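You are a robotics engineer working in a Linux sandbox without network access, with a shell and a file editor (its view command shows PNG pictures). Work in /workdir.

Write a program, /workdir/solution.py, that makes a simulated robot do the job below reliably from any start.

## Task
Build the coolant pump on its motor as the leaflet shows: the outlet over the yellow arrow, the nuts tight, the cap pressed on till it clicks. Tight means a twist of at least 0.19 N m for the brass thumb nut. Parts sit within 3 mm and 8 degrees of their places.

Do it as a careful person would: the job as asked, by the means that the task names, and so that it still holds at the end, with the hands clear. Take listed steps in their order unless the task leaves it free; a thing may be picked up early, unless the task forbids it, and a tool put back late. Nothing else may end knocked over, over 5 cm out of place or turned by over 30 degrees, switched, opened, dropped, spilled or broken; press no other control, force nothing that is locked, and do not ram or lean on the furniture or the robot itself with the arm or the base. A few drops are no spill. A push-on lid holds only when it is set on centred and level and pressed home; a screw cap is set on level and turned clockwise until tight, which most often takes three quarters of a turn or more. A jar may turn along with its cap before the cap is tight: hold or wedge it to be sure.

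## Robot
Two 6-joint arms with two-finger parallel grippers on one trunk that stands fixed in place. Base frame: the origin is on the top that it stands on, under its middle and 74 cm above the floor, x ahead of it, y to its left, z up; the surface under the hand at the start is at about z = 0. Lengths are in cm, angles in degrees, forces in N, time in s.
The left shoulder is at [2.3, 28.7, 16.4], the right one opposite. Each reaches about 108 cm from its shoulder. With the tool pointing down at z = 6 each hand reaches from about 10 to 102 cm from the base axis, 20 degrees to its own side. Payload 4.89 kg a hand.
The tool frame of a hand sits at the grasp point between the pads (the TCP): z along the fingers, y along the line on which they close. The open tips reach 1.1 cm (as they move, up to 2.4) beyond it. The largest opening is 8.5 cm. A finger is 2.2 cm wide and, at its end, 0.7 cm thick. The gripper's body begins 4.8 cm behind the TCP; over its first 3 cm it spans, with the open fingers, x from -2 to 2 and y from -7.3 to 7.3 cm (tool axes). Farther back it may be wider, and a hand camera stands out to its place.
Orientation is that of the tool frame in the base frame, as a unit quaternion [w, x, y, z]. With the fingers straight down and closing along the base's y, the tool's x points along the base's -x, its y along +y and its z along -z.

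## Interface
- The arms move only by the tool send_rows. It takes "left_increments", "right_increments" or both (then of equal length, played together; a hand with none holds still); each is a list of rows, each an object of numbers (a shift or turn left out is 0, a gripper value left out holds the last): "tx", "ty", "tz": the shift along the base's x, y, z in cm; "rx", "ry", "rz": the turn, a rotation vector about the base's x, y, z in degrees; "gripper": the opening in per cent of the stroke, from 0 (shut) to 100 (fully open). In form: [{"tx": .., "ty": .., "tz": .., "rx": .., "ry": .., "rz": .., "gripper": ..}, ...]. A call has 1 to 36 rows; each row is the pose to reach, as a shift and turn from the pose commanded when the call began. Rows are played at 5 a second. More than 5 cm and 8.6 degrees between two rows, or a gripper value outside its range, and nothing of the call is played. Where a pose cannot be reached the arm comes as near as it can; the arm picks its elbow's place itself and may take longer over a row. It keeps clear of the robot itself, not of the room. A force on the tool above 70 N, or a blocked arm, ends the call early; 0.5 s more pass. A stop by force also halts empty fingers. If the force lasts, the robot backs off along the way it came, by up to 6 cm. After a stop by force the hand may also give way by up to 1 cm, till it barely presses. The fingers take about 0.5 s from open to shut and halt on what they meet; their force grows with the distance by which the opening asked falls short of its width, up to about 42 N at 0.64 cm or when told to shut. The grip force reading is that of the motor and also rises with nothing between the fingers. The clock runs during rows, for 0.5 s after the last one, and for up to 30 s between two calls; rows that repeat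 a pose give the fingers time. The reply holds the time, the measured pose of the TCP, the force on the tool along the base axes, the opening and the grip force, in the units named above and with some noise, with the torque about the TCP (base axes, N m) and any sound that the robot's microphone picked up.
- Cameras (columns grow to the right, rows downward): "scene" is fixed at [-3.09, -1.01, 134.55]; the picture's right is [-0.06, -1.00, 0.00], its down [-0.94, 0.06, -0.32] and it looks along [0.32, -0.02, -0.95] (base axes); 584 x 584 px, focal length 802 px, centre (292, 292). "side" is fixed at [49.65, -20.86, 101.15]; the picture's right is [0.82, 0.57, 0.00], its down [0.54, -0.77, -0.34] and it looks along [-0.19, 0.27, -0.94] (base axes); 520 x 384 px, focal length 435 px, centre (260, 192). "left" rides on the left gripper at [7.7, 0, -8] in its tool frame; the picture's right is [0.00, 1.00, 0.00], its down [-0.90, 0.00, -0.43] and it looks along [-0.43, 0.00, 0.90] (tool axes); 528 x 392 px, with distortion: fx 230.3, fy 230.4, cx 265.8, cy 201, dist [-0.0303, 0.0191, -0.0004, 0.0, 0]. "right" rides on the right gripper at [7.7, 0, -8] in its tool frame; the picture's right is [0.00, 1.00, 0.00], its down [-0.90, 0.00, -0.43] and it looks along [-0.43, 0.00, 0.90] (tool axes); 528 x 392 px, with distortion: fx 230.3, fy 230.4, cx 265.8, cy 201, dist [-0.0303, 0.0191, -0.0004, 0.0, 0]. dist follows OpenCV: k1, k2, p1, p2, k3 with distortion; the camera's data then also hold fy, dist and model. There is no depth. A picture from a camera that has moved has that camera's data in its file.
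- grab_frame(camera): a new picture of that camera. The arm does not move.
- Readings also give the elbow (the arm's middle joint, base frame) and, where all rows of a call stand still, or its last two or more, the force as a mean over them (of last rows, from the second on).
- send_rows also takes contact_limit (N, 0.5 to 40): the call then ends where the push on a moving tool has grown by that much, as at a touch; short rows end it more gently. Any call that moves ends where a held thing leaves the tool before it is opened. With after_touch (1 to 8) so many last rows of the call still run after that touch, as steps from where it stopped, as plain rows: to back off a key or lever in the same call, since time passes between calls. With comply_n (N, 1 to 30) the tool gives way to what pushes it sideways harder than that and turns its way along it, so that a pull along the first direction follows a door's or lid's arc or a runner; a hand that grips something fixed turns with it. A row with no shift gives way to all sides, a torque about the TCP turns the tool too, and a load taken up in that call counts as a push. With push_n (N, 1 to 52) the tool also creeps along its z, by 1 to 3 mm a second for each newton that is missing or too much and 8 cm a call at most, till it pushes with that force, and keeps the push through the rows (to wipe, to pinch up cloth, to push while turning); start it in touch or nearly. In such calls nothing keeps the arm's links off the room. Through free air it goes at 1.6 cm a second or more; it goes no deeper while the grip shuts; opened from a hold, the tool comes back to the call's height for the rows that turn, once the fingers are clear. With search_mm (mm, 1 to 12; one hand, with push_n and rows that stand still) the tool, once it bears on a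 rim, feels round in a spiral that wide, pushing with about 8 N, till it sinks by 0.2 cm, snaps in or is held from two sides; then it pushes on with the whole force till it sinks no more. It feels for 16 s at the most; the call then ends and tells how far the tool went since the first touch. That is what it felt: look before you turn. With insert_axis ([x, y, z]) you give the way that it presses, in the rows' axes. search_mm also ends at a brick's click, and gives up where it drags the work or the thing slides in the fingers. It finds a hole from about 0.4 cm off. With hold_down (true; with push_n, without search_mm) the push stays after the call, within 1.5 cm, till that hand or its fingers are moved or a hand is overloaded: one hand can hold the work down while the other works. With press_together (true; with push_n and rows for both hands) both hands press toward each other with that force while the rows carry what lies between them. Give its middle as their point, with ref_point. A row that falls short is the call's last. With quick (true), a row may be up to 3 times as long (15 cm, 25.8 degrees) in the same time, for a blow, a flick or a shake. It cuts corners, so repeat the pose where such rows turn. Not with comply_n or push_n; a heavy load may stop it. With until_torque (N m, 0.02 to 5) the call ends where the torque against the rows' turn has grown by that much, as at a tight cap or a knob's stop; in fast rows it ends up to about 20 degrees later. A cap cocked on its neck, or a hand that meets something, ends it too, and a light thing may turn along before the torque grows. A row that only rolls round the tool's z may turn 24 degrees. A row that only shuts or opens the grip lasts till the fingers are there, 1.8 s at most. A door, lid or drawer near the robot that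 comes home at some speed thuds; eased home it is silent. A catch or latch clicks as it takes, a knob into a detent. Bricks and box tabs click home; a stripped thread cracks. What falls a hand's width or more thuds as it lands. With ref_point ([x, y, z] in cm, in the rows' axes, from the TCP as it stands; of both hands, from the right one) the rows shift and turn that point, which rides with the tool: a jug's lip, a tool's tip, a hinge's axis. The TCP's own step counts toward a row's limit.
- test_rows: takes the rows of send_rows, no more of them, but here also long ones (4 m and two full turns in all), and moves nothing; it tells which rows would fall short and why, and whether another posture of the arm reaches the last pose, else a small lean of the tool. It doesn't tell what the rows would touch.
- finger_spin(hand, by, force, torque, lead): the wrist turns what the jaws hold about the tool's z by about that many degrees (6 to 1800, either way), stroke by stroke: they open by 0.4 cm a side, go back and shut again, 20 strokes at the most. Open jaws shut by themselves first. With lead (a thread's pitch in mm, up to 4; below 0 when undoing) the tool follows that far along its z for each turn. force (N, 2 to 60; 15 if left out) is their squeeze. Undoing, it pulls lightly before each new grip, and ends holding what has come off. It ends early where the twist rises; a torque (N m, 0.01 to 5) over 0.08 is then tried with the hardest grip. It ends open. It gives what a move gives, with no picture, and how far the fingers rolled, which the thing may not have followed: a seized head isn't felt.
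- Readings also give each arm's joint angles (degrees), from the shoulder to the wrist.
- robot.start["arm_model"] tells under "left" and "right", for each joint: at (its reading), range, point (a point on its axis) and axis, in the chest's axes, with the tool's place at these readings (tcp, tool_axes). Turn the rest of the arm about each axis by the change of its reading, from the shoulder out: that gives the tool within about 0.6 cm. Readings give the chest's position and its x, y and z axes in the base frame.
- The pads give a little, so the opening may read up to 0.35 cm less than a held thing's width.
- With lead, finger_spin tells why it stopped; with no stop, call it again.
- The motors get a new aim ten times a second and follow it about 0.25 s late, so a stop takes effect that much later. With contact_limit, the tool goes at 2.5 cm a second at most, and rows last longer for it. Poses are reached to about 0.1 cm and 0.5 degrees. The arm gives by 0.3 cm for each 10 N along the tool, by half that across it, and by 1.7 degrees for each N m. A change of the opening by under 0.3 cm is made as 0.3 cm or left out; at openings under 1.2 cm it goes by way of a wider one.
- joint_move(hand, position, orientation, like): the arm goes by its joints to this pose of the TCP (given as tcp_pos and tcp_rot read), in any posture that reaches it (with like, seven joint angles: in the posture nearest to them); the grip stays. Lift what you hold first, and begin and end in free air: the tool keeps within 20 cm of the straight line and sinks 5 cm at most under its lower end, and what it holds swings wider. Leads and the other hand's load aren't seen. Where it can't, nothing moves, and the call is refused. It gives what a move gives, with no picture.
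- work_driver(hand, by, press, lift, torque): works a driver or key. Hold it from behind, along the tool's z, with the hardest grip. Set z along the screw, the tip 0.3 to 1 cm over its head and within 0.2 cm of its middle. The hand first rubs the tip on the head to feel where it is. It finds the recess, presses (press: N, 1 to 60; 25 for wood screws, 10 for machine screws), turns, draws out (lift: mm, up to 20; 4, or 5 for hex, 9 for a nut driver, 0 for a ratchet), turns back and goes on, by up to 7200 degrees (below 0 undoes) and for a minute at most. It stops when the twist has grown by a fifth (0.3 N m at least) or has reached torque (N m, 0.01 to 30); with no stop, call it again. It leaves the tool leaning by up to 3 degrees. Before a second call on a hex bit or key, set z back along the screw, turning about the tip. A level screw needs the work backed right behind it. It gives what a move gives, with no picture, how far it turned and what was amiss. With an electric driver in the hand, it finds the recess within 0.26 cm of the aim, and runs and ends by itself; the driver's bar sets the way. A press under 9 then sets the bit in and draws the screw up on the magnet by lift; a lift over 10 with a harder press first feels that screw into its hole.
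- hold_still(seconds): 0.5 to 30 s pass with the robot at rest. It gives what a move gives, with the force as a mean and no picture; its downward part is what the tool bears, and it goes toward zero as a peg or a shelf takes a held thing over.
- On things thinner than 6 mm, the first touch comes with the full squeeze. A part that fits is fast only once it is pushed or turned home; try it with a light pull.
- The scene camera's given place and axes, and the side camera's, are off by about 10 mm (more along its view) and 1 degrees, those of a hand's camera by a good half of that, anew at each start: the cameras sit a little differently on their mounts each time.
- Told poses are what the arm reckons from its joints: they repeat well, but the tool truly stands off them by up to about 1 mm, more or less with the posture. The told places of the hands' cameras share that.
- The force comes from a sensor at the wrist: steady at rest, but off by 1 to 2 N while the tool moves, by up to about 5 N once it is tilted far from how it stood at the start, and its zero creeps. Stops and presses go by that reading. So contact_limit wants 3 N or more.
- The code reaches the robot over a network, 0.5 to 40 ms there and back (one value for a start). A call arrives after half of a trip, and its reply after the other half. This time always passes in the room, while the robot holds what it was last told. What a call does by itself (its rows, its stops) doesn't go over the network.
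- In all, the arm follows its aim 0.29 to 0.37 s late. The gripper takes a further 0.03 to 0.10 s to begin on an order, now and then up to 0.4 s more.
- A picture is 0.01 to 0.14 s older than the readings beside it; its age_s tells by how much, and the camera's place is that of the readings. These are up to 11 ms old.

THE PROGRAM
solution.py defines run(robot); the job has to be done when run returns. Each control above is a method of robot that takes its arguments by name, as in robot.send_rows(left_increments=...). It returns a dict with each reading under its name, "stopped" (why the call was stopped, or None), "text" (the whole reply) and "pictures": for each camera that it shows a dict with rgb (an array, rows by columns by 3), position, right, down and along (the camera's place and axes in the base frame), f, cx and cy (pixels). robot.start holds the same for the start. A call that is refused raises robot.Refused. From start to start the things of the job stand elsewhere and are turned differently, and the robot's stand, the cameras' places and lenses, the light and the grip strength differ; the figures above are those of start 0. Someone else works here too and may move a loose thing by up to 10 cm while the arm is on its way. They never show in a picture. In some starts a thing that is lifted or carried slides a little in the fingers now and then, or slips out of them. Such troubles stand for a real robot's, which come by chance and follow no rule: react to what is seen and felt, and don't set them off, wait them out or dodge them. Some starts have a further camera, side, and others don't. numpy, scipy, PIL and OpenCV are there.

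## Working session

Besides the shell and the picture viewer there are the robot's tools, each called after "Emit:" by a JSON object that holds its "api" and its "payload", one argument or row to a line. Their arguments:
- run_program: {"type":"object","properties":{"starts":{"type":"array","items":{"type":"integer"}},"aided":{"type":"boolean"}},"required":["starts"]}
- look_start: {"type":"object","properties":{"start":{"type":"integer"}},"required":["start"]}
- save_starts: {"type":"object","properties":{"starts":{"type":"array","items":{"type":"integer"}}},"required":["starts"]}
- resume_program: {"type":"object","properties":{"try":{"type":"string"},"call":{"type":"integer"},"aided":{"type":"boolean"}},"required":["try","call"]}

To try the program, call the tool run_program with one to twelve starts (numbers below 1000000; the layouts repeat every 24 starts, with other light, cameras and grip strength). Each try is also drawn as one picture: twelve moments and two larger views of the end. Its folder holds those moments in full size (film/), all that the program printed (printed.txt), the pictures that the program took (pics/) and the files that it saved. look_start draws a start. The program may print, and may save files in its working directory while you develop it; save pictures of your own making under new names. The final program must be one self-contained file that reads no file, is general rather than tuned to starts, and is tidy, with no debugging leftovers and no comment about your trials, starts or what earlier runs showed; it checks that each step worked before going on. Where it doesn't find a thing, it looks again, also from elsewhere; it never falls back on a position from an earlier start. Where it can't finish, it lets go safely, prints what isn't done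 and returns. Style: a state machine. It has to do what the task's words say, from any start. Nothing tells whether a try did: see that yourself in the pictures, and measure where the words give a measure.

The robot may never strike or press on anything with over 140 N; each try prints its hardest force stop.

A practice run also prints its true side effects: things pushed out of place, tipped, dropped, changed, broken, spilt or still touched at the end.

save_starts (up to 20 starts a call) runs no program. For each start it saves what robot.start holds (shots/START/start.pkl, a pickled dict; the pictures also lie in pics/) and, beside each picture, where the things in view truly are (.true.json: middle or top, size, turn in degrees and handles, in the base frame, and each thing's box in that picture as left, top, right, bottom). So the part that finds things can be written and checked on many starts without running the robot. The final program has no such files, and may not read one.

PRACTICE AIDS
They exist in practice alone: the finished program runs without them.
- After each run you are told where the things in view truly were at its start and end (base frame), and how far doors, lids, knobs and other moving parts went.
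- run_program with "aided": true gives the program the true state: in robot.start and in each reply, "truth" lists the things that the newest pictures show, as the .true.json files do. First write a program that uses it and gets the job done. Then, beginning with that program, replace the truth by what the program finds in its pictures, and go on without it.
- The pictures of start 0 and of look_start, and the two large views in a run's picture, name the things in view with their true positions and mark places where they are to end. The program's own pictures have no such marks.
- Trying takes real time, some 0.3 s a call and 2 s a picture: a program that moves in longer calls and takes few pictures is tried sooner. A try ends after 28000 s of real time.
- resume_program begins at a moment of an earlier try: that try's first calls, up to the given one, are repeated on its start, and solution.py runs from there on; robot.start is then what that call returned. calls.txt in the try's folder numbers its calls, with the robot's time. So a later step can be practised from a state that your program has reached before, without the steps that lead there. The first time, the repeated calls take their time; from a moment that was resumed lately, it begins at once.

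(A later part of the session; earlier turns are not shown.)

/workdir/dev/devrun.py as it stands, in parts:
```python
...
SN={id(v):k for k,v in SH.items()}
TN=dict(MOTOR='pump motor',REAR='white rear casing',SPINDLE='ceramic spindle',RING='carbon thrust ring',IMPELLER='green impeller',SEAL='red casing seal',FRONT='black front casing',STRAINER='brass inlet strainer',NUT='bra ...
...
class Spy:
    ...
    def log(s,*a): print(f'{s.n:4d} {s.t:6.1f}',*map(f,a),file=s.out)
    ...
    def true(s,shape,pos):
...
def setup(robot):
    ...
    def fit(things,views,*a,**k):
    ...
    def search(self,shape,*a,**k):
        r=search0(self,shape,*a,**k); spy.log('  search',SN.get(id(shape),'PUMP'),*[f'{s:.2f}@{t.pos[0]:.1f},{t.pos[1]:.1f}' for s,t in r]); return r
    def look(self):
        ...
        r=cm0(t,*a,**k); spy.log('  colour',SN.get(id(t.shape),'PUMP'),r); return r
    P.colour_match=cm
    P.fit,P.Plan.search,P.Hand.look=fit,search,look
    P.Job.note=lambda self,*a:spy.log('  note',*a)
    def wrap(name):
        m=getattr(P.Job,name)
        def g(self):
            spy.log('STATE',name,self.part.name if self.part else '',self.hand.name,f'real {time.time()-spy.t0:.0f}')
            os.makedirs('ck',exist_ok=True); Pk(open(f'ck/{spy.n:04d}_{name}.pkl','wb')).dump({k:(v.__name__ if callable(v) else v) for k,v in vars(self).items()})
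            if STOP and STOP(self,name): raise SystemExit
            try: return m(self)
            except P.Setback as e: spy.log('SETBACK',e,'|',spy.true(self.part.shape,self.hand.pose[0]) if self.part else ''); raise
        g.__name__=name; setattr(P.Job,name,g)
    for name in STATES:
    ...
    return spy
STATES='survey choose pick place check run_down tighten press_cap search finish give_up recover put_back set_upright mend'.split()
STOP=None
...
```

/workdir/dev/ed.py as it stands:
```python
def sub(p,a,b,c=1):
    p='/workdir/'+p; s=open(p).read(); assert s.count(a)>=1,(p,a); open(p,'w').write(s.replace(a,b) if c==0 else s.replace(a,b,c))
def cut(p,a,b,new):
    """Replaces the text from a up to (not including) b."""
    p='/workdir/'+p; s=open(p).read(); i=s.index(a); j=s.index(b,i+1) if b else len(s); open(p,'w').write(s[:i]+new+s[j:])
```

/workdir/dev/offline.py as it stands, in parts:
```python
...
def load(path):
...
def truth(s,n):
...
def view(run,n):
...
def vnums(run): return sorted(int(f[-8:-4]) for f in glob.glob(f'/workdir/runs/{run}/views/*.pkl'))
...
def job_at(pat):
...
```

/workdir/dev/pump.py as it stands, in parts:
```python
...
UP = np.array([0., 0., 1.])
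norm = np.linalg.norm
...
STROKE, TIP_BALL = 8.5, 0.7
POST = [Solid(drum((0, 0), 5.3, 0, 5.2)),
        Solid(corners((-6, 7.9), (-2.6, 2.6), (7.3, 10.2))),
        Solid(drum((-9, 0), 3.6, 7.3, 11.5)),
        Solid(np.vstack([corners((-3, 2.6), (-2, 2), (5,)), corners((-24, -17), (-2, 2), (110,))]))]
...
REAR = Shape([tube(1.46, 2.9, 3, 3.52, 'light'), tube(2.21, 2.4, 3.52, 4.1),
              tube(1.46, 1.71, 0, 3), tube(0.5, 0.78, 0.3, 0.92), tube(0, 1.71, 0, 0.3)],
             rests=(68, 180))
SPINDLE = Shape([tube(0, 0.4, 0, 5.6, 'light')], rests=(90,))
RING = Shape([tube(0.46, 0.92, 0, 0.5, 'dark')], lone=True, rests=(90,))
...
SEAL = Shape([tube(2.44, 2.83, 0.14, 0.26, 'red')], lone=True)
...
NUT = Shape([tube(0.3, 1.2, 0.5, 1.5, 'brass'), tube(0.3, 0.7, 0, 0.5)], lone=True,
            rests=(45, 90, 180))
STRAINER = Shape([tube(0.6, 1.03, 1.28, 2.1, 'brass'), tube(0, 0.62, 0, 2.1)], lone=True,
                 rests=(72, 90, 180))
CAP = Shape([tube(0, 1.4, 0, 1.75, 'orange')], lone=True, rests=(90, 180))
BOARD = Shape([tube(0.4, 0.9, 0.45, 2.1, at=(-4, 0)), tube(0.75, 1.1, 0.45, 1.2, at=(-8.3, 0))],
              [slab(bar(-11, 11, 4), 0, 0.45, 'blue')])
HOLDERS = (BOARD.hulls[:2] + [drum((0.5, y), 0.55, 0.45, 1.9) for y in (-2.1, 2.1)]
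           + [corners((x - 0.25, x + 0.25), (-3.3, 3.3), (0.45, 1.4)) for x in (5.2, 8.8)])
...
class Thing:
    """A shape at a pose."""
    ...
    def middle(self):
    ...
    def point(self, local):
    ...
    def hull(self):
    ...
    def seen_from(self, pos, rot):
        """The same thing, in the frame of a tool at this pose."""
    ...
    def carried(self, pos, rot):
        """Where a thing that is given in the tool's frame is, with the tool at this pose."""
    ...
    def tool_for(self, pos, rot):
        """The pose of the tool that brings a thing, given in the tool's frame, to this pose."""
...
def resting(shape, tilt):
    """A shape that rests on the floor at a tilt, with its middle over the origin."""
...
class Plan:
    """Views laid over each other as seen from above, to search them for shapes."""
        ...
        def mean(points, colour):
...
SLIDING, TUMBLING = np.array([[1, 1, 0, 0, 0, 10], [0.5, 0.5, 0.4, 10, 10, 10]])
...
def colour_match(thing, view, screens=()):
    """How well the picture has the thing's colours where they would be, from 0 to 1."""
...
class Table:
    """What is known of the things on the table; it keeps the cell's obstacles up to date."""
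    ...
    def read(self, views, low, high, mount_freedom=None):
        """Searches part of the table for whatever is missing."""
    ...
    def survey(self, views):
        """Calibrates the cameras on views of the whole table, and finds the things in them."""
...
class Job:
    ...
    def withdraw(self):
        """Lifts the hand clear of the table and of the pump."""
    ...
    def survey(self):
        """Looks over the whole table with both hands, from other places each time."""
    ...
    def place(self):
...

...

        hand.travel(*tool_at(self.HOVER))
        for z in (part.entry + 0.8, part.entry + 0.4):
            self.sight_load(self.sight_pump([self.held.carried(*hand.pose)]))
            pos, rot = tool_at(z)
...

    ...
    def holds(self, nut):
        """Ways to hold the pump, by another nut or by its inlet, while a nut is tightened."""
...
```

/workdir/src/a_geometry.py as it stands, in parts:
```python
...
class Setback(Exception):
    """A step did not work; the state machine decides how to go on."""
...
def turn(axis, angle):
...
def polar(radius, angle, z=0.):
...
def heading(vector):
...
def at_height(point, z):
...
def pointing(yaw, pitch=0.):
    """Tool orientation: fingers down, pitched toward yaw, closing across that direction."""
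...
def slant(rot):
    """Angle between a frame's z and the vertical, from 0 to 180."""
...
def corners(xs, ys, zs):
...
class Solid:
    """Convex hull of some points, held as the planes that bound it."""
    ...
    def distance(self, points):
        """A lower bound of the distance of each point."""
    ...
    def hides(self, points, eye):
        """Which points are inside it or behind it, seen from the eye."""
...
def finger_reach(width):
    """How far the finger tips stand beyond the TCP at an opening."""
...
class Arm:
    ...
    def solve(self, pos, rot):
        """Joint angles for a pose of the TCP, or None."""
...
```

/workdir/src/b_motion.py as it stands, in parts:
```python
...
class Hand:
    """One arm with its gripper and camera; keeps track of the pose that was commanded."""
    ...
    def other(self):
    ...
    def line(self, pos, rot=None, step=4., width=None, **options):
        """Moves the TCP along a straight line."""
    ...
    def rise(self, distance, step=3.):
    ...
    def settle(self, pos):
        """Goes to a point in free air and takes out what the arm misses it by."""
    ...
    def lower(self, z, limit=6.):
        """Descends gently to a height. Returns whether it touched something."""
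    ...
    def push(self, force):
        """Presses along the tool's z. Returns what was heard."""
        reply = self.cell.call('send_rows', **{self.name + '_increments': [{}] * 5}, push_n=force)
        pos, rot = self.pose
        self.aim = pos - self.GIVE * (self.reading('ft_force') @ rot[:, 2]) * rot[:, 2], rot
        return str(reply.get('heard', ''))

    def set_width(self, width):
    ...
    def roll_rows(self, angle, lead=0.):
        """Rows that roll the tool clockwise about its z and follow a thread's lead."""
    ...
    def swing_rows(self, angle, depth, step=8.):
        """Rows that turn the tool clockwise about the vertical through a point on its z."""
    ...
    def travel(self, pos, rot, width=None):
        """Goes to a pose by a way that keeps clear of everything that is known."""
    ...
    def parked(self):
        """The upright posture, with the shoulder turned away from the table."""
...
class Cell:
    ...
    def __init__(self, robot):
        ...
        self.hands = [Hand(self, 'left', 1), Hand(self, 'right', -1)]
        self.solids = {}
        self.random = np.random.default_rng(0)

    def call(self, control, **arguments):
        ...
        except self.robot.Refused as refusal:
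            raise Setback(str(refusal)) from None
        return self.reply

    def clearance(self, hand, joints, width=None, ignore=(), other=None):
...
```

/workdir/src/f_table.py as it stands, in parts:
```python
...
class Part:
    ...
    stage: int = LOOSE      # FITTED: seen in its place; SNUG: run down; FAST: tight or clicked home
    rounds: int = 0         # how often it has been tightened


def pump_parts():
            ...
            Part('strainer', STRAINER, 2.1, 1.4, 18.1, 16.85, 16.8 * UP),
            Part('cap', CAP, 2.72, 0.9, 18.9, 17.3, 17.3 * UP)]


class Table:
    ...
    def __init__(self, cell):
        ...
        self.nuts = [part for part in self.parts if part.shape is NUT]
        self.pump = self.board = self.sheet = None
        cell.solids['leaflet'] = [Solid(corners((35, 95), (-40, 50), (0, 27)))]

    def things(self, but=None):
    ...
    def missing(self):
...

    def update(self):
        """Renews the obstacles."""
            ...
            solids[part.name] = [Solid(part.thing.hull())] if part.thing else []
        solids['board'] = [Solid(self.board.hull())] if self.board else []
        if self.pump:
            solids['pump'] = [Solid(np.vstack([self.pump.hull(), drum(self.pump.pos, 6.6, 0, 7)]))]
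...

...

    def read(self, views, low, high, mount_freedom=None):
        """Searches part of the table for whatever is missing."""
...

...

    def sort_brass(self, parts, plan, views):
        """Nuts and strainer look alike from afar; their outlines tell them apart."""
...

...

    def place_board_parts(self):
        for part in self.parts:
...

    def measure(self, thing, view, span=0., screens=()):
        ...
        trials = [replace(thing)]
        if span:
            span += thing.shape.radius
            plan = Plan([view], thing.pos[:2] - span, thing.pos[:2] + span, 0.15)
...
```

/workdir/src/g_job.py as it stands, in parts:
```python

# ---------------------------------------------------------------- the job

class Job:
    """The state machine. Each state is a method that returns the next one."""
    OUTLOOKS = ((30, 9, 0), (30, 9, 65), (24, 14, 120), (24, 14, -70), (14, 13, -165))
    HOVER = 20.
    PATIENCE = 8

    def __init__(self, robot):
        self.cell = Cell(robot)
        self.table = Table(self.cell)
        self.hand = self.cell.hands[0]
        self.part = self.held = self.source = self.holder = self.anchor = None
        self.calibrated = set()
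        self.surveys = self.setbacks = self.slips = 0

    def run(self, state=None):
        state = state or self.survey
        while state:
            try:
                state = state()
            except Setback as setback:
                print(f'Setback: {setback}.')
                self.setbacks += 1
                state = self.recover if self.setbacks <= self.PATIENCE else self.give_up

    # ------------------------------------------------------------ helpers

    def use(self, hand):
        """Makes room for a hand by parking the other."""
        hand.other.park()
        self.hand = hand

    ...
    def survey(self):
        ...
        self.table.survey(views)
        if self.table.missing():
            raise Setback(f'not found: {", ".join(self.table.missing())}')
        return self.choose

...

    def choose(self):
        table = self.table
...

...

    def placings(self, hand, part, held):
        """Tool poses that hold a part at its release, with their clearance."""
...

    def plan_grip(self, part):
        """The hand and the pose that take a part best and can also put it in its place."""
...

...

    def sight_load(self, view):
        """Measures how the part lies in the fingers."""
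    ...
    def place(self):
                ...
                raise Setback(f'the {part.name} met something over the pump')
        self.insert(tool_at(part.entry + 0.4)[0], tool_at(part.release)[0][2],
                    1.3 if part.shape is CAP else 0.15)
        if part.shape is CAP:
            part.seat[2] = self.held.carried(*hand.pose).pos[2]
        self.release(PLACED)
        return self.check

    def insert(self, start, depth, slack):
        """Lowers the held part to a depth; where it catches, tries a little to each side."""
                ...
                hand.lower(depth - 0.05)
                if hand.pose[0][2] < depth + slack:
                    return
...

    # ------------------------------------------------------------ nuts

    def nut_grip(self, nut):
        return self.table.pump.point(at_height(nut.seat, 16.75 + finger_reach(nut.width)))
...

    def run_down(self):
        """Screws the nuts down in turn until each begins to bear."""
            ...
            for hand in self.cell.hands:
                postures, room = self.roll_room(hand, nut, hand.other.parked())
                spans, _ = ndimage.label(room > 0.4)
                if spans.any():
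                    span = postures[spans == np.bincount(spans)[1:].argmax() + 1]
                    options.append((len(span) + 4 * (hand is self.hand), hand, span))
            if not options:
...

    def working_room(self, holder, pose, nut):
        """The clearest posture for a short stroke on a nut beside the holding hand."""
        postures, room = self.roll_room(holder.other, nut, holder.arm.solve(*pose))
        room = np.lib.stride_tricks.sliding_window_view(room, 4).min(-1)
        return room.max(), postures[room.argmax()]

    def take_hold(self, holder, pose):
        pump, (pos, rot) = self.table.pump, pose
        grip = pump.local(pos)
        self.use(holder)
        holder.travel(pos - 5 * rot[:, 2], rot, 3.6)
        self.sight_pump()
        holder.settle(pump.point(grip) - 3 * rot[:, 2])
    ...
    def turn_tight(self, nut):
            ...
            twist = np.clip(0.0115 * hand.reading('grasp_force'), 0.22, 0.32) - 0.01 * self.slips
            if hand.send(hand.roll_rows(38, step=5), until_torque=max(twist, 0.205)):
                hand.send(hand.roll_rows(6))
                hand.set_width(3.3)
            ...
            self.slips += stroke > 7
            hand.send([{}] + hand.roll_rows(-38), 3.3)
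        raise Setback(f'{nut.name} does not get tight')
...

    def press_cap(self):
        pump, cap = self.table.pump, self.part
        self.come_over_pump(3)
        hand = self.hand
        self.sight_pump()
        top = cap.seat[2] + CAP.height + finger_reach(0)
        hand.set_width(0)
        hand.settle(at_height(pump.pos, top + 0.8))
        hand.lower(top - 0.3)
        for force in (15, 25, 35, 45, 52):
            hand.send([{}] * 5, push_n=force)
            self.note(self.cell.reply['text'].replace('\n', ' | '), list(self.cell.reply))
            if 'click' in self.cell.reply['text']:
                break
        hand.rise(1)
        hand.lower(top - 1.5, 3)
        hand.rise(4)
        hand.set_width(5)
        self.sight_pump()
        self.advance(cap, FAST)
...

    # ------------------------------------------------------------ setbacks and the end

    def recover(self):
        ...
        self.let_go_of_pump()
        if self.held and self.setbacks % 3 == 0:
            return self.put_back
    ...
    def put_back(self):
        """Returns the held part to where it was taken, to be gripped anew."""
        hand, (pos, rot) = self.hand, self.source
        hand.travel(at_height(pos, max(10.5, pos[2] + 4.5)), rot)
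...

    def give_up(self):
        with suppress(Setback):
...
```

```bash
cd /workdir; grep -m1 "note time_s" runs/029_start4/log.txt | python3 -c "import sys; print(sys.stdin.read()[-620:])"; time python3 tmp/resurvey.py 029_start1 029_start14 029_start16 029_start21 027_start3 2>&1 | tail
```

```text
w: [-8.99, -44.4, 56.1] | right joints allow a turn about the tool's z of: [190.0, -150.0] | chest position: [0.0, 0.01, 16.38] | chest axes: [[1.0, 0.0, 0.0002], [0.0, 1.0, -0.0001], [-0.0002, 0.0001, 1.0]] | heard: snap [stopped text time_s left_tcp_pos left_tcp_rot left_ft_force left_mean force left_ft_torque left_gripper_width left_grasp_force left_joint angles left_elbow right_tcp_pos right_tcp_rot right_ft_force right_mean force right_ft_torque right_gripper_width right_grasp_force right_joint angles right_elbow right joints allow a turn about the tool's z of chest position chest axes heard truth pictures]

1 mot 0.07 boa 0.13 rea 0.08 imp 0.14 fro 0.11 nut 0.08 nut 0.01 nut 0.06 str 0.13 cap 0.07
14 mot 0.12 boa 0.04 rea 0.02 imp 0.08 fro 0.10 nut 0.08 nut 0.06 nut 0.05 str 0.04 cap 0.05
16 mot 0.07 boa 0.16 rea 0.15 imp 0.12 fro 0.17 nut 0.01 nut 0.10 nut 0.06 str 0.05 cap 0.10
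21 mot 0.11 boa 0.01 rea 0.01 imp 0.07 fro 0.16 nut 0.04 nut 0.08 nut 0.05 str 0.03 cap 0.10
3 mot 0.07 boa 0.06 rea 0.24 imp 0.17 fro 0.14 nut 0.06 nut 0.07 nut 0.11 str 0.13 cap 0.11
real	1m39.342s
user	1m43.753s
sys	0m2.707s
```

```bash
cd /workdir; cat > tmp/e.py <<'EOF'
exec(open('/workdir/dev/ed.py').read())
T='src/f_table.py'; J='src/g_job.py'
sub(T,"""    rounds: int = 0 ""","""    doubtful: bool = False  # it may have been knocked over or dropped since it was last seen
    rounds: int = 0 """)
sub(T,"""        self.pump = self.board = self.sheet = None
""","""        self.pump = self.board = self.sheet = None
        self.lookalikes = []
""")
sub(T,"""        solids['board'] = [Solid(self.board.hull())] if self.board else []
""","""        for name, hulls in (('board', BOARD.hulls[-1:]), ('holders', HOLDERS)):
            solids[name] = [Solid(self.board.point(hull)) for hull in hulls if self.board]
""")
sub(T,"""    def update(self):""","""    def floor(self, thing, margin=0.):
        \"\"\"Height of what a loose thing lies on: the table or the board.\"\"\"
        return 0.45 * any(solid.distance(at_height(thing.middle, 0.2)[None])[0] < margin
                          for solid in self.cell.solids['board'])

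    def update(self):""")
cut(T,"    def read(self","    def sort_brass",'''    def find_fallen(self, plan, shape):
        """The likeliest place of a shape, however it lies."""
        taken = self.things(but=self.board) + self.lookalikes
        found = [hit for tilt in shape.rests for hit in plan.search(shape, 0., 1, taken, tilt)]
        score, thing = max(found, key=lambda hit: hit[0], default=(0, None))
        if score > 0.33:
            return thing
        self.lookalikes = []

    def read(self, views, low, high, mount_freedom=None):
        """Searches part of the table for whatever is missing."""
        def plan():
            screens = [self.sheet.points] + ([self.pump.hull()] if self.pump else [])
            return Plan(views, low, high, 0.25, screens)

        known = self.things()
        if not self.pump:
            self.pump = next(iter(self.find(plan(), self.pump_shape())), None)
        layout, wanted = plan(), self.wanted()
        if not self.board:
            self.board = next(iter(self.find(layout, BOARD)), None)
            wanted = [part for part in wanted if not part.home]
        brass = [part for part in wanted if part.shape in (NUT, STRAINER) and not part.doubtful]
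        for part in sorted(wanted, key=lambda part: -part.shape.radius):
            if part not in brass and not part.doubtful:
                part.thing = next(iter(self.find(layout, part.shape)), None)
        found = [thing for thing in self.things() if thing not in known]
        if found:
            fit(found, views, screens=self.things(), mount_freedom=mount_freedom)
        if brass:
            self.sort_brass(brass, plan(), views)
        for part in wanted:
            if part.doubtful:
                part.thing = self.find_fallen(layout, part.shape)
            if part.thing:
                part.home = None
        self.place_board_parts()

''')
sub(T,"""    def place_board_parts(self):""","""    def identify(self, part, views):
        \"\"\"Finds out from close views how a part lies. Returns whether it is there at all.\"\"\"
        guess, screens = part.thing, self.things(but=part.thing)
        taken = [thing for thing in screens if thing is not self.board]
        plan = Plan(views, guess.middle[:2] - 6, guess.middle[:2] + 6, 0.15)
        floors = (0, 0.45, 1.4) if self.floor(guess, 2) else (0,)
        trials = [replace(guess)] + [
            thing for floor, tilt in itertools.product(floors, part.shape.rests)
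            for _, thing in plan.search(part.shape, floor, 1, taken, tilt)]
        options = []
        for trial in trials:
            for freedom, handicap in ((SLIDING, 0), (TUMBLING, 0.1)):
                trial = replace(trial)
                share, = fit([trial], views, freedom, (4, 2.5, 1.5, 1.25), screens)
                if np.mean([colour_match(trial, view, screens) for view in views]) > 0.3:
                    options.append((share - handicap, trial))
        share, best = max(options, key=lambda option: option[0], default=(0, None))
        part.thing, part.home = best if share > 0.3 else None, None
        if part.thing:
            part.doubtful = False
        else:
            self.lookalikes.append(guess)
        self.update()
        return bool(part.thing)

    def place_board_parts(self):""")
sub(T,"        if span:\n","        if span and thing.tilt < 20:\n")

cut(J,"    def run(self","    # ------------------------------------------------------------ helpers",'''    def run(self, state=None):
        state = state or self.survey
        for _ in range(self.MOST_STATES):
            try:
                state = state()
            except Setback as setback:
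                print(f'Setback: {setback}.')
                self.setbacks += 1
                state = self.recover
            if not state:
                return
            if self.setbacks > self.PATIENCE:
                break
        self.give_up()

''')
sub(J,"    PATIENCE = 8\n","    PATIENCE, MOST_STATES = 8, 300\n")
sub(J,"""        if self.table.missing():
            raise Setback(f'not found""","""        for part in self.table.wanted():
            part.doubtful = True
        if self.table.missing():
            raise Setback(f'not found""")
cut(J,"    def choose(self):","    def placings(",'''    def examine(self):
        """Looks closely, from all round, at a part that may have fallen over."""
        part = self.part

        def outlooks(hand):
            yaw = heading(-hand.aim[1][:, 0])
            sides = [[(at_height(part.thing.middle, z), pointing(yaw + 90 * k)) for z in (11, 18, 25)]
                     for k in range(4)]
            return [pose for side in sides for pose in itertools.islice(
                (pose for pose in side if self.room(hand, [pose], STROKE) > 1.6), 1)]

        self.use(max(self.cell.hands, key=lambda hand: sum(
            11 / pos[2] for pos, _ in outlooks(hand)) + 1.2 * (hand is self.hand)))
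        views = list(self.views_from(outlooks(self.hand)))
        if not views or not self.table.identify(part, views):
            raise Setback(f'the {part.name} is not made out')
        return self.choose

    def choose(self):
        table = self.table
        if table.missing():
            return self.survey
        self.part = part = next((part for part in table.parts if part.stage < FITTED),
                                table.parts[-1])
        least = min(nut.stage for nut in table.nuts)
        if part.shape is STRAINER and least < FAST:
            return self.run_down if least < SNUG else self.tighten
        if part.stage == LOOSE:
            return self.examine if part.doubtful else (
                self.set_upright if part.thing.tilt > 20 else self.pick)
        return {HELD: self.place, PLACED: self.check, FITTED: self.press_cap,
                FAST: self.finish}[part.stage]

    # ------------------------------------------------------------ taking and placing

    def grips(self, part):
        """Tool poses that take a part which stands upright, or nearly so."""
        thing, floor = part.thing, self.table.floor(part.thing)
        yaws = (0, 180) if part.shape is SEAL and part.home else range(0, 360, 15)
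        sides = (-2.63, 2.63) if part.shape is SEAL else (0,)
        for pitch, yaw, side in itertools.product((0, 12, -12, 24, -24, 36, -36), yaws, sides):
            rot = thing.rot @ pointing(yaw, pitch)
            tip = thing.point(polar(side, yaw + 90, part.tip))
            yield over_floor(tip - finger_reach(part.width) * rot[:, 2], rot, part.width, floor)

''')
cut(J,"    def plan_grip(","    def sight_load(",'''    def rate_grips(self, part, grips):
        """Yields merit, hand and pose for those of some grips that a hand can make."""
        ignore = ('finger tips', part.name, self.table.floor(part.thing) and 'board',
                  part.home and 'holders')
        screens = POST + self.cell.solids['pump']
        for hand, (pos, rot) in itertools.product(self.cell.hands, grips):
            room = self.room(hand, [(pos, rot), (pos + 6 * UP, rot)], part.width + 1.4, ignore)
            if room > 0:
                eyes = [pos + rot @ hand.mount.place + rise * UP for rise in (0, 6)]
                hidden = np.mean([np.any([solid.hides(part.thing.hull(), eye) for solid in screens], 0)
                                  for eye in eyes])
                merit = (min(room, 2) - (180 - slant(rot)) / 15 - 4 * hidden
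                         + 0.5 * (hand is self.hand) - self.roll_needed(hand, (pos, rot)) / 1000)
                yield merit, hand, (pos, rot)

    def pick(self):
        """Takes a part with the best grip that can also put it in its place."""
        part = self.part
        for _, hand, pose in sorted(self.rate_grips(part, self.grips(part)),
                                    key=lambda option: -option[0]):
            if any(room > 0.2 for room, _ in self.placings(hand, part, in_hand(part.thing, pose))):
                self.take(hand, *pose)
                part.stage = HELD
                return self.place
        raise Setback(f'no hand can take the {part.name}')

    def take(self, hand, pos, rot):
        """Grips the part with the tool at this pose, corrected by what it sees, and lifts it."""
        part, table = self.part, self.table
        offset, opening, floor = pos - part.thing.middle, part.width + 1.4, table.floor(part.thing)
        self.use(hand)
        if hand not in self.calibrated:
            self.refine_camera()
        hand.travel(at_height(pos, max(10.5, pos[2] + 4.5)), rot, opening)
        view, part.doubtful = hand.look(), True
        if part.home and table.measure(table.board, view):
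            table.place_board_parts()
        if not table.measure(part.thing, view, 0 if part.home else 2.5):
            raise Setback(f'the {part.name} is not where it was')
        hand.line(at_height(part.thing.middle + offset, hand.aim[0][2]))
        hand.line(part.thing.middle + offset, step=0.5, contact_limit=8)
        if hand.pose[0][2] > pos[2] + 0.3:
            raise Setback(f'the fingers met something at the {part.name}')
        if not table.measure(part.thing, hand.look()):
            raise Setback(f'the {part.name} is not between the fingers')
        if norm(part.thing.middle + offset - hand.pose[0]) > 0.08:
            hand.settle(part.thing.middle + offset)
        if pos[2] < over_floor(pos - UP, rot, part.width, floor)[0][2] + 0.02:
            hand.lower(pos[2] - 0.4, 4)
            hand.line(hand.pose[0] + (finger_reach(part.width) - finger_reach(opening) + 0.05) * UP)
        hand.set_width(0)
        if abs(hand.width - part.width) > 0.2:
            raise Setback(f'the {part.name} is not gripped as planned')
        self.held = in_hand(part.thing, hand.pose)
        self.held.pos[1] = np.sign(self.held.pos[1]) * 2.535 if part.shape is SEAL else 0
        part.thing, part.home, self.source = None, None, hand.aim
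        table.update()
        hand.load = np.array([[*self.held.middle, np.hypot(part.shape.radius, part.shape.height / 2)]])
        hand.rise(5, step=1.5)

''')
sub(J,"""    # ------------------------------------------------------------ nuts
""","""    # ------------------------------------------------------------ fallen parts

    def waist_grips(self, part):
        \"\"\"Tool poses that take a fallen part across its widest place, from above or aslant.\"\"\"
        thing, floor = part.thing, self.table.floor(part.thing)
        waist = thing.point(np.mean(part.shape.tubes[0][3:5]) * UP)
        behind = finger_reach(part.width) - 0.2 - 0.07 * part.width
        yaws = range(0, 360, 15) if thing.tilt > 173 else [heading(-thing.rot[:, 2])]
        for yaw, pitch, flip in itertools.product(yaws, (45, 35, 22, 0, -22, -45), (0, 180)):
            rot = pointing(yaw, pitch) @ turn('z', flip)
            pos = waist - behind * rot[:, 2]
            if pitch:
                lack = over_floor(pos, rot, part.width, floor)[0][2] - pos[2]
                pos = pos + np.clip(lack / rot[2, 0], -0.85, 0.85) * rot[:, 0]
            yield over_floor(pos, rot, part.width, floor)

    def set_down_pose(self, held):
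        \"\"\"The least tilt at which a held part can be put on the table, and the tool's pose.\"\"\"
        for tilt in (0, 90, -90, 180):
            thing = resting(held.shape, tilt)
            pos, rot = held.tool_for(thing.pos, thing.rot)
            if slant(rot) > 130:
                break
        return abs(tilt), over_floor(pos, rot, self.part.width, 0)

    def free_spots(self, near):
        \"\"\"Places on the table, the freest and nearest first.\"\"\"
        spots = corners(range(16, 53, 3), range(-33, 34, 3), (0,))
        solids = POST + [solid for group in self.cell.solids.values() for solid in group]
        room = np.min([solid.distance(spots + 0.2 * UP) for solid in solids], 0)
        return spots[np.argsort(norm(spots - near, axis=1) / 8 - np.minimum(room, 10))]

    def set_upright(self):
        \"\"\"Takes a fallen part, turns it by up to a right angle and puts it down in the open.\"\"\"
        part = self.part

        def worth(option):
            merit, _, pose = option
            tilt, (_, rot) = self.set_down_pose(in_hand(part.thing, pose))
            return merit - tilt / 8 - max(160 - slant(rot), 0) / 10 + pose[1][2, 0] / 2

        options = list(self.rate_grips(part, self.waist_grips(part)))
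        if not options or not part.shape.round:
            raise Setback(f'no hand can set the {part.name} upright')
        _, hand, pose = max(options, key=worth)
        self.take(hand, *pose)
        _, (pos, rot) = self.set_down_pose(self.held)
        load, hand.load = hand.load, hand.load[:0]
        poses = [(spot + turn('z', yaw) @ pos, turn('z', yaw) @ rot)
                 for spot in self.free_spots(pose[0])[:40:4] for yaw in range(0, 360, 30)]
        pose = max(poses, key=lambda pose: min(0.8, self.room(
            hand, [pose, (pose[0] + 6 * UP, pose[1])], part.width + 1, ('finger tips',))))
        hand.load = load
        return self.put_down(*pose)

    def put_down(self, pos, rot):
        hand = self.hand
        hand.travel(at_height(pos, max(10.5, pos[2] + 4.5)), rot)
        hand.line(pos + 1.5 * UP, step=2)
        hand.lower(pos[2] - 0.1, 4)
        self.part.thing = self.held.carried(*hand.pose)
        self.release(LOOSE)
        self.table.update()
        return self.choose

    # ------------------------------------------------------------ nuts
""")
sub(J,"""# ---------------------------------------------------------------- the job

""","""# ---------------------------------------------------------------- the job

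def over_floor(pos, rot, width, floor):
    \"\"\"A tool pose, raised as far as is needed to keep the finger tips off a floor.\"\"\"
    lowest = floor + 0.1 + 1.1 * abs(rot[2, 0]) - finger_reach(width) * rot[2, 2]
    return at_height(pos, max(pos[2], lowest)), rot


def in_hand(thing, pose):
    \"\"\"A thing in the frame of the tool that grips it; a round one shares the tool's y.\"\"\"
    held = thing.seen_from(*pose)
    if thing.shape.round:
        held.rot = held.rot @ turn('z', heading(held.rot[1]) - 90)
    return held


""")
cut(J,"    def nut_grip(","    def run_down(",'''    def nut_grip(self, nut, rot):
        return self.table.pump.point(at_height(nut.seat, 17.15)) - self.KNURL * rot[:, 2], rot

    def turning_room(self, hand, nut, other, turns=2, pitch=0, flip=0):
        """Tool orientations on a nut, 15 degrees apart clockwise, and their clearance."""
        rots = [pointing(-15 * k, pitch) @ turn('z', flip) for k in range(int(24 * turns))]
        postures = [hand.arm.solve(*self.nut_grip(nut, rot)) for rot in rots]
        reached = np.array([posture is not None for posture in postures])
        room = np.full(len(rots), -np.inf)
        if reached.any():
            room[reached] = self.cell.clearance(
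                hand, np.array(list(itertools.compress(postures, reached))), 3.3,
                ('pump', 'stud of ' + nut.name), other)
        return rots, room

    def reach_nut(self, nut, rot):
        """Sets the open fingers round a nut on its stud."""
        hand = self.hand
        hand.travel(self.nut_grip(nut, rot)[0] + 4 * UP, rot, 3.3)
        self.sight_pump()
        pos, _ = self.nut_grip(nut, rot)
        hand.settle(pos + 2 * UP)
        if hand.lower(pos[2]):
            raise Setback(f'the fingers met something at {nut.name}')

''')
sub(J,"    HOVER = 20.\n","    HOVER = 20.             # height of a part's foot as it comes over the pump\n    KNURL = 2.              # from the TCP to the middle of a nut that is being turned\n")
sub(J,"""                postures, room = self.roll_room(hand, nut, hand.other.parked())
                spans, _ = ndimage.label(room > 0.4)
                if spans.any():
                    span = postures[spans == np.bincount(spans)[1:].argmax() + 1]
""","""                rots, room = self.turning_room(hand, nut, hand.other.parked())
                spans, _ = ndimage.label(room > 0.4)
                if spans.any():
                    span = np.array(rots)[spans == np.bincount(spans)[1:].argmax() + 1]
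""")
cut(J,"    def working_room(","    def take_hold(",'''    def working_room(self, holder, pose, nut):
        """Clearance and first orientation of the best short stroke beside the holding hand."""
        options = []
        for pitch, flip in ((0, 0), (30, 0), (30, 180)):
            rots, room = self.turning_room(holder.other, nut, holder.arm.solve(*pose), 1.2, pitch, flip)
            room = np.lib.stride_tricks.sliding_window_view(room, 4).min(-1) - 0.3 * bool(pitch)
            options.append((room.max(), rots[room.argmax()]))
            if room.max() > 1:
                break
        return max(options, key=lambda option: option[0])

''')
sub(J,"hand.roll_rows(38, step=5)","hand.swing_rows(38, self.KNURL, 5)")
sub(J,"hand.roll_rows(6)","hand.swing_rows(6, self.KNURL)")
sub(J,"hand.roll_rows(-38)","hand.swing_rows(-38, self.KNURL)")
cut(J,"    def press_cap(","    # ------------------------------------------------------------ setbacks",'''    def press_cap(self):
        """Presses the cap with the shut fingers, harder and harder, till it clicks."""
        pump, cap = self.table.pump, self.part
        self.come_over_pump(3)
        hand = self.hand
        self.sight_pump()
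        top = cap.seat[2] + CAP.height + finger_reach(0)
        hand.set_width(0)
        hand.settle(at_height(pump.pos, top + 0.8))
        hand.lower(top + 0.1)
        clicked = any(sound in heard for heard in map(hand.push, (12, 20, 30, 40, 50))
                      for sound in ('snap', 'click'))
        hand.line(at_height(hand.aim[0], top + 3), step=1)
        if not clicked:
            raise Setback('the cap did not click')
        self.advance(cap, FAST)
        return self.choose

''')
sub(J,"""        self.insert(tool_at(part.entry + 0.4)[0], tool_at(part.release)[0][2],
                    1.3 if part.shape is CAP else 0.15)
        if part.shape is CAP:
            part.seat[2] = self.held.carried(*hand.pose).pos[2]
""","""        self.insert(tool_at(part.entry + 0.4)[0], tool_at(part.release)[0][2])
""")
sub(J,"def insert(self, start, depth, slack):","def insert(self, start, depth):")
sub(J,"depth + slack","depth + 0.15")
sub(T,"18.9, 17.3, 17.3 * UP","18.9, 17.55, 17.4 * UP")
sub(J,"if self.held and self.setbacks % 3 == 0:","if self.held and (part.stage == LOOSE or self.setbacks % 3 == 0):")
cut(J,"        hand, (pos, rot) = self.hand, self.source","    def give_up","        return self.put_down(*self.source)\n\n")
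sub('dev/devrun.py',"set_upright mend","set_upright examine")
sub('dev/devrun.py',"spy.log('  search',SN.get(id(shape),'PUMP'),*[f'{s:.2f}@{t.pos[0]:.1f},{t.pos[1]:.1f}'","spy.log('  search',SN.get(id(shape),'PUMP'),*[f'{s:.2f}@{t.middle[0]:.1f},{t.middle[1]:.1f}/{t.tilt:.0f}'")
EOF
python3 tmp/e.py; sh dev/build.sh; python3 -c "
import sys; sys.path.insert(0,'dev'); import pump"; for s in 4 10 13 15 16; do awk '/STATE place cap/{f=1} /STATE press_cap/{f=0} f' runs/029_start$s/log.txt | grep "contact_limit\|note\|fit CAP" | cut -c1-170 | tail -5; echo; done
```

```text
 612  857.4   fit CAP 1v q 0.69 [35.13 -22.31 19.66] moved [-0.01 -0.00 0.00] yaw 40.44 tilt 0.73 true 35.20 -22.40 z[19.7, 21.5] yaw -136 tilt 1
 614  859.2    > r 1 {'tz': -0.4} {'contact_limit': 6} [35.16 -22.29 22.55] F [-0.10 0.00 0.20] Tz 0.02 w 2.76 g 32.30 
 618  863.9    > r 7 {'tz': -2.04} {'contact_limit': 6.0} [35.14 -22.39 20.66] F [-0.60 -0.10 0.90] Tz 0.01 w 2.76 g 33.10 stopped in row 7 (right hand): the force on the
 621  865.9   fit CAP 1v q 0.67 [35.25 -22.33 17.33] moved [0.02 -0.03 -0.04] yaw 39.94 tilt 0.11 true 35.30 -22.30 z[17.4, 19.2] yaw -136 tilt 0
 621  865.9   note seat [-0.00 -0.04 -0.04]

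 570  814.7   fit CAP 1v q 0.63 [24.94 26.43 19.74] moved [-0.00 0.02 -0.00] yaw -2.93 tilt 0.72 true 25.00 26.50 z[19.7, 21.5] yaw -79 tilt 1
 572  816.7    > r 1 {'tz': -0.4} {'contact_limit': 6} [24.92 26.49 22.65] F [-0.10 1.10 1.30] Tz 0.00 w 2.73 g 26.60 
 575  820.5    > r 7 {'tz': -2.02} {'contact_limit': 6.0} [24.85 26.52 20.65] F [0.40 1.10 1.00] Tz -0.01 w 2.73 g 27.30 
 578  822.6   fit CAP 1v q 0.77 [24.88 26.45 17.33] moved [-0.02 -0.02 -0.01] yaw 116.61 tilt 0.15 true 24.90 26.50 z[17.4, 19.2] yaw -79 tilt 0
 578  822.6   note seat [-0.01 0.02 -0.01]

 583  832.8   fit CAP 1v q 0.65 [21.85 11.13 19.72] moved [-0.02 0.01 0.00] yaw -5.47 tilt 0.25 true 21.90 11.10 z[19.7, 21.5] yaw 71 tilt 0
 585  834.9    > l 1 {'tz': -0.4} {'contact_limit': 6} [21.95 11.07 22.57] F [-0.20 -0.60 0.40] Tz 0.01 w 2.72 g 40.20 
 588  838.5    > l 7 {'tz': -2.03} {'contact_limit': 6.0} [21.88 11.15 21.29] F [-0.60 -0.60 0.60] Tz 0.01 w 2.72 g 39.40 stopped in row 6 (left hand): the force on the t
 591  840.5   fit CAP 1v q 0.38 [21.88 11.17 17.95] moved [-0.03 0.01 -0.07] yaw -5.45 tilt 0.11 true 21.90 11.20 z[17.4, 19.2] yaw 75 tilt 0
 591  840.5   note seat [-0.03 0.01 -0.07]

 612  863.8   fit CAP 1v q 0.51 [17.07 4.98 19.73] moved [-0.00 0.00 0.00] yaw 170.80 tilt 0.36 true 17.00 5.00 z[19.7, 21.5] yaw -164 tilt 1
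 614  865.9    > l 1 {'tz': -0.4} {'contact_limit': 6} [17.20 4.87 22.62] F [0.50 0.00 -0.60] Tz 0.01 w 2.71 g 43.60 
 618  870.8    > l 7 {'tz': -2.0} {'contact_limit': 6.0} [17.07 4.91 20.64] F [0.40 0.50 3.30] Tz 0.01 w 2.71 g 43.40 
 621  873.0   fit CAP 1v q 0.75 [17.08 4.94 17.42] moved [-0.00 0.02 0.02] yaw 111.17 tilt 0.14 true 17.00 5.00 z[17.4, 19.2] yaw -164 tilt 0
 621  873.0   note seat [0.02 -0.01 0.02]

 639  849.9   fit CAP 1v q 0.48 [26.44 -9.09 19.75] moved [-0.03 -0.02 0.00] yaw 5.07 tilt 0.25 true 26.50 -9.10 z[19.7, 21.6] yaw -179 tilt 1
 641  851.8    > l 1 {'tz': -0.4} {'contact_limit': 6} [26.54 -9.09 22.55] F [-0.70 -0.80 0.10] Tz -0.01 w 2.76 g 44.80 
 645  856.3    > l 7 {'tz': -2.04} {'contact_limit': 6.0} [26.40 -8.98 20.61] F [-0.60 -0.40 1.70] Tz 0.00 w 2.76 g 44.80 
 648  858.4   fit CAP 1v q 0.65 [26.44 -9.03 17.40] moved [-0.00 0.03 0.04] yaw 64.53 tilt 0.18 true 26.40 -9.00 z[17.4, 19.2] yaw -179 tilt 0
 648  858.4   note seat [0.02 0.02 0.04]
```

```bash
cd /workdir; cat > tmp/e.py <<'EOF'
exec(open('/workdir/dev/ed.py').read())
J='src/g_job.py'; B='src/b_motion.py'
sub(B,'''        """Presses along the tool's z. Returns what was heard."""
        reply = self.cell.call(''','''        """Presses along the tool's z."""
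        self.cell.call(''')
sub(B,"        return str(reply.get('heard', ''))\n","")
sub(B,"""            raise Setback(str(refusal)) from None
""","""            raise Setback(str(refusal)) from None
        self.clicked |= any(sound in str(self.reply.get('heard')) for sound in ('snap', 'click'))
""")
sub(B,"        self.solids = {}\n","        self.solids = {}\n        self.clicked = False\n")
cut(J,"        hand.lower(top + 0.1)","        self.advance(cap","""        for force in (12, 20, 30, 40, 50):
            hand.push(force)
            if self.cell.clicked:
                break
        hand.line(at_height(hand.aim[0], top + 3), step=1)
        if not self.cell.clicked:
            raise Setback('the cap did not click')
""")
sub(J,"        hand.settle(at_height(pump.pos, top + 0.8))\n","        hand.settle(at_height(pump.pos, top + 0.8))\n        hand.lower(top + 0.1)\n")
sub(J,"        hand.travel(*tool_at(self.HOVER))\n","        hand.travel(*tool_at(self.HOVER))\n        self.cell.clicked = False\n")
sub('dev/devrun.py',"    P.colour_match=cm\n","""    P.colour_match=cm
    id0=P.Table.identify
    def identify(self,part,views):
        g=part.thing.middle; log=spy.log; shares=[]
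        def quiet(*a):
            if a[0]=='  fit': shares.append(f'{a[9]:.0f}:{a[3]:.2f}' if 0 else f'{a[10]:.0f}:{a[3]:.2f}')
        spy.log=quiet
        try: r=id0(self,part,views)
        finally: del spy.log
        t=part.thing; spy.log('IDENT',part.name,len(views),'v',*( [t.middle,'low',t.hull()[:,2].min(),'tilt',t.tilt] if t else ['none',g]),'|',spy.true(part.shape,g),'|',*shares); return r
    P.Table.identify=identify
""")
EOF
python3 tmp/e.py; sh dev/build.sh; cat > dev/exp2.py <<'EOF'
"""Drops parts on purpose and lets the program get them back."""
import numpy as np, pump as P, os
from pump import *
def body(job,spy):
    s=int(abs(spy.start['left_tcp_pos'][0])*1000+abs(spy.start['right_tcp_pos'][1])*100); rng=np.random.default_rng(s+SEED)
    job.survey(); t=job.table
    parts=[t.parts[k] for k in (0,1,2,3,5,7,10,11)]; parts=[parts[k] for k in rng.permutation(len(parts))]
    count=[0]
    def choose():
        if t.missing(): return job.survey
        part=job.part
        return job.examine if part.doubtful else job.set_upright if part.thing.tilt>20 else job.pick
    def place():
        hand,part=job.hand,job.part
        job.sight_load(hand.look()); spy.log('RES held',part.name,count[0],'tilt',job.held.carried(*hand.pose).tilt,spy.true(part.shape,hand.pose[0]),'setbacks',job.setbacks)
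        if count[0]>=DROPS or spy.t>LIMIT: job.put_down(*job.source); part.doubtful=False; return None
        count[0]+=1; job.setbacks=0
        if count[0]>1 or part.shape not in (SPINDLE,RING,SEAL):
            for _ in range(30):
                pos=at_height(hand.aim[0],rng.uniform(9,18))+polar(rng.uniform(0,6),rng.uniform(0,360)); rot=pointing(rng.uniform(0,360),rng.uniform(35,75))@turn('z',180*rng.integers(2))
                if hand.reaches((pos,rot),2) and norm((pos-t.pump.pos)[:2])>10: hand.travel(pos,rot); break
        hand.load=hand.load[:0]; job.held=None; part.stage=LOOSE
        hand.set_width(min(part.width+3,8.5)); spy.log('RES dropped',part.name); job.withdraw(); return job.search
    choose.__name__='choose'; job.choose=choose; job.place=place; job.give_up=lambda: spy.log('RES FAILED',job.part.name)
    for part in parts:
        if spy.t>LIMIT: break
        job.part=part; count[0]=0; job.setbacks=0; job.PATIENCE=3
        job.run(job.pick)
        if job.held: job.release(LOOSE)
        if not part.thing: t.parts.remove(part); t.update()
        part.doubtful=False
SEED=0; DROPS=2; LIMIT=800
EOF
cat > solution.py <<'EOF'
import sys; sys.path.insert(0,'/workdir/dev')
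import devrun,exp2
def run(robot): devrun.run(robot,body=exp2.body)
EOF
cat > tmp/a.py <<'EOF'
import sys; sys.path.insert(0,'/workdir/dev')
from offline import *
import pump as P
job=job_at('029_start21/ck/*run_down'); job.note=print
for nut in job.table.nuts:
    t0=time.time(); h=max(job.holds(nut),key=lambda h:h[0]); print(nut.name,h[0],h[1].name,h[3] and h[3].name,180-slant(h[2][1]),180-slant(job.working_room(h[1],h[2],nut)[1]),time.time()-t0)
for run,ns,k in (('029_start1',(551,555,559),10),('029_start14',vnums('029_start14'),3)):
    if k==3: ns=[n for n in ns if 142<n<=157]
    job=job_at(run+'/ck/*search'); t=job.table; t.lookalikes=[]; t.update(); V=[view(run,n) for n in ns]; part=t.parts[k]
    c=V[0].tcp; plan=Plan(V,c[:2]-28,c[:2]+28,.25,[t.sheet.points,t.pump.hull()])
    for shape in (part.shape,REAR,SPINDLE,RING,CAP,SEAL):
      t0=time.time(); print([(tilt,round(float(s),2),th.middle[:2].round(1).tolist()) for tilt in shape.rests for s,th in plan.search(shape,0.,1,t.things(but=t.board),tilt)],round(time.time()-t0,1))
EOF
python3 tmp/a.py
```

```text
thumb nut 1 1.5 right thumb nut 2 41.99999999999997 30.0 3.0052969455718994
thumb nut 2 1.3179529871707512 left thumb nut 1 55.000000000000014 30.0 2.9691624641418457
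thumb nut 3 0.7991155676633548 left thumb nut 2 54.999999999999986 30.0 2.3934569358825684
[(0, 0.52, [43.0, 20.4]), (72, 0.54, [43.0, 20.4]), (90, 0.55, [43.2, 20.4]), (180, 0.61, [43.2, 20.4])] 1.5
[(0, 0.49, [43.0, 20.2]), (68, 0.65, [29.5, 16.0]), (180, 0.56, [43.0, 20.4])] 1.8
[(0, 0.31, [44.0, 19.2]), (90, 0.64, [39.8, 22.7])] 0.3
[(0, 0.33, [23.0, 17.2]), (90, 0.75, [26.8, 15.7])] 0.5
[(90, 0.36, [39.8, 3.9])] 0.8
[(0, 0.04, [36.0, 0.4])] 0.1
[(0, 0.86, [26.6, -18.8]), (69, 0.46, [26.4, -18.5]), (148, 0.81, [26.6, -18.5]), (180, 0.8, [26.6, -18.8])] 2.4
[(0, 0.58, [26.9, -17.8]), (68, 0.66, [14.4, -12.5]), (180, 0.58, [26.6, -18.5])] 2.0
[(0, 0.38, [6.4, -19.3]), (90, 0.64, [21.6, -28.0])] 0.5
[(0, 0.32, [27.9, 1.0]), (90, 0.74, [11.6, -17.3])] 0.5
[] 0.6
[(0, 0.14, [28.4, 10.2])] 0.1
```

```bash
cd /workdir; cat > tmp/e.py <<'EOF'
exec(open('/workdir/dev/ed.py').read())
sub('dev/exp2.py',"""        if t.missing(): return job.survey
        part=job.part
""","""        part=job.part
        if fresh:
            name=devrun.TN[devrun.SN[id(part.shape)]]; known=[p.thing.middle for p in t.parts if p.thing and p is not part and p.shape is part.shape]
            c=[x for x in fresh if x['name']==name and all(norm(np.array(x['centre'])-k)>1.2 for k in known)]; fresh.clear()
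            if c and part.doubtful:
                p=np.array(c[-1]['centre'],float); ok=bool(part.thing) and norm((part.thing.middle-p)[:2])<2.5
                spy.log('RES search',part.name,'OK' if ok else 'WRONG',part.thing and part.thing.middle,'true',p,c[-1]['tilt'])
                if not ok: part.thing=Thing(part.shape,at_height(p,0)); part.home=None; t.update()
        if t.missing(): return job.survey
""")
sub('dev/exp2.py',"    count=[0]\n","""    count=[0]; fresh=[]; review0=t.review
    look0=P.Hand.look; seen=[]
    def look(self):
        v=look0(self); seen.append(spy.truth['things'] if isinstance(spy.truth,dict) else spy.truth); return v
    P.Hand.look=look
    def review(views,centre): review0(views,centre); fresh.extend(x for T in seen[-len(views):] for x in T)
    P.Table.review=lambda self,v,c,r=P.Table.review:(r(self,v,c),fresh.extend(x for T in seen[-len(v):] for x in T))
""")
sub('dev/exp2.py',"; review0=t.review","")
sub('dev/exp2.py',"    def review(views,centre): review0(views,centre); fresh.extend(x for T in seen[-len(views):] for x in T)\n","")
sub('dev/exp2.py',"import numpy as np, pump as P, os","import numpy as np, pump as P, os, devrun")
sub('dev/exp2.py',"LIMIT=800","LIMIT=600")
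sub('dev/devrun.py',"for k,v in vars(self).items()})","for k,v in vars(self).items()})")
sub('dev/devrun.py',"            if STOP and","            if STOP and")
EOF
python3 tmp/e.py; python3 -c "
import sys; sys.path.insert(0,'dev'); import exp2"
```

```text
(no output)
```

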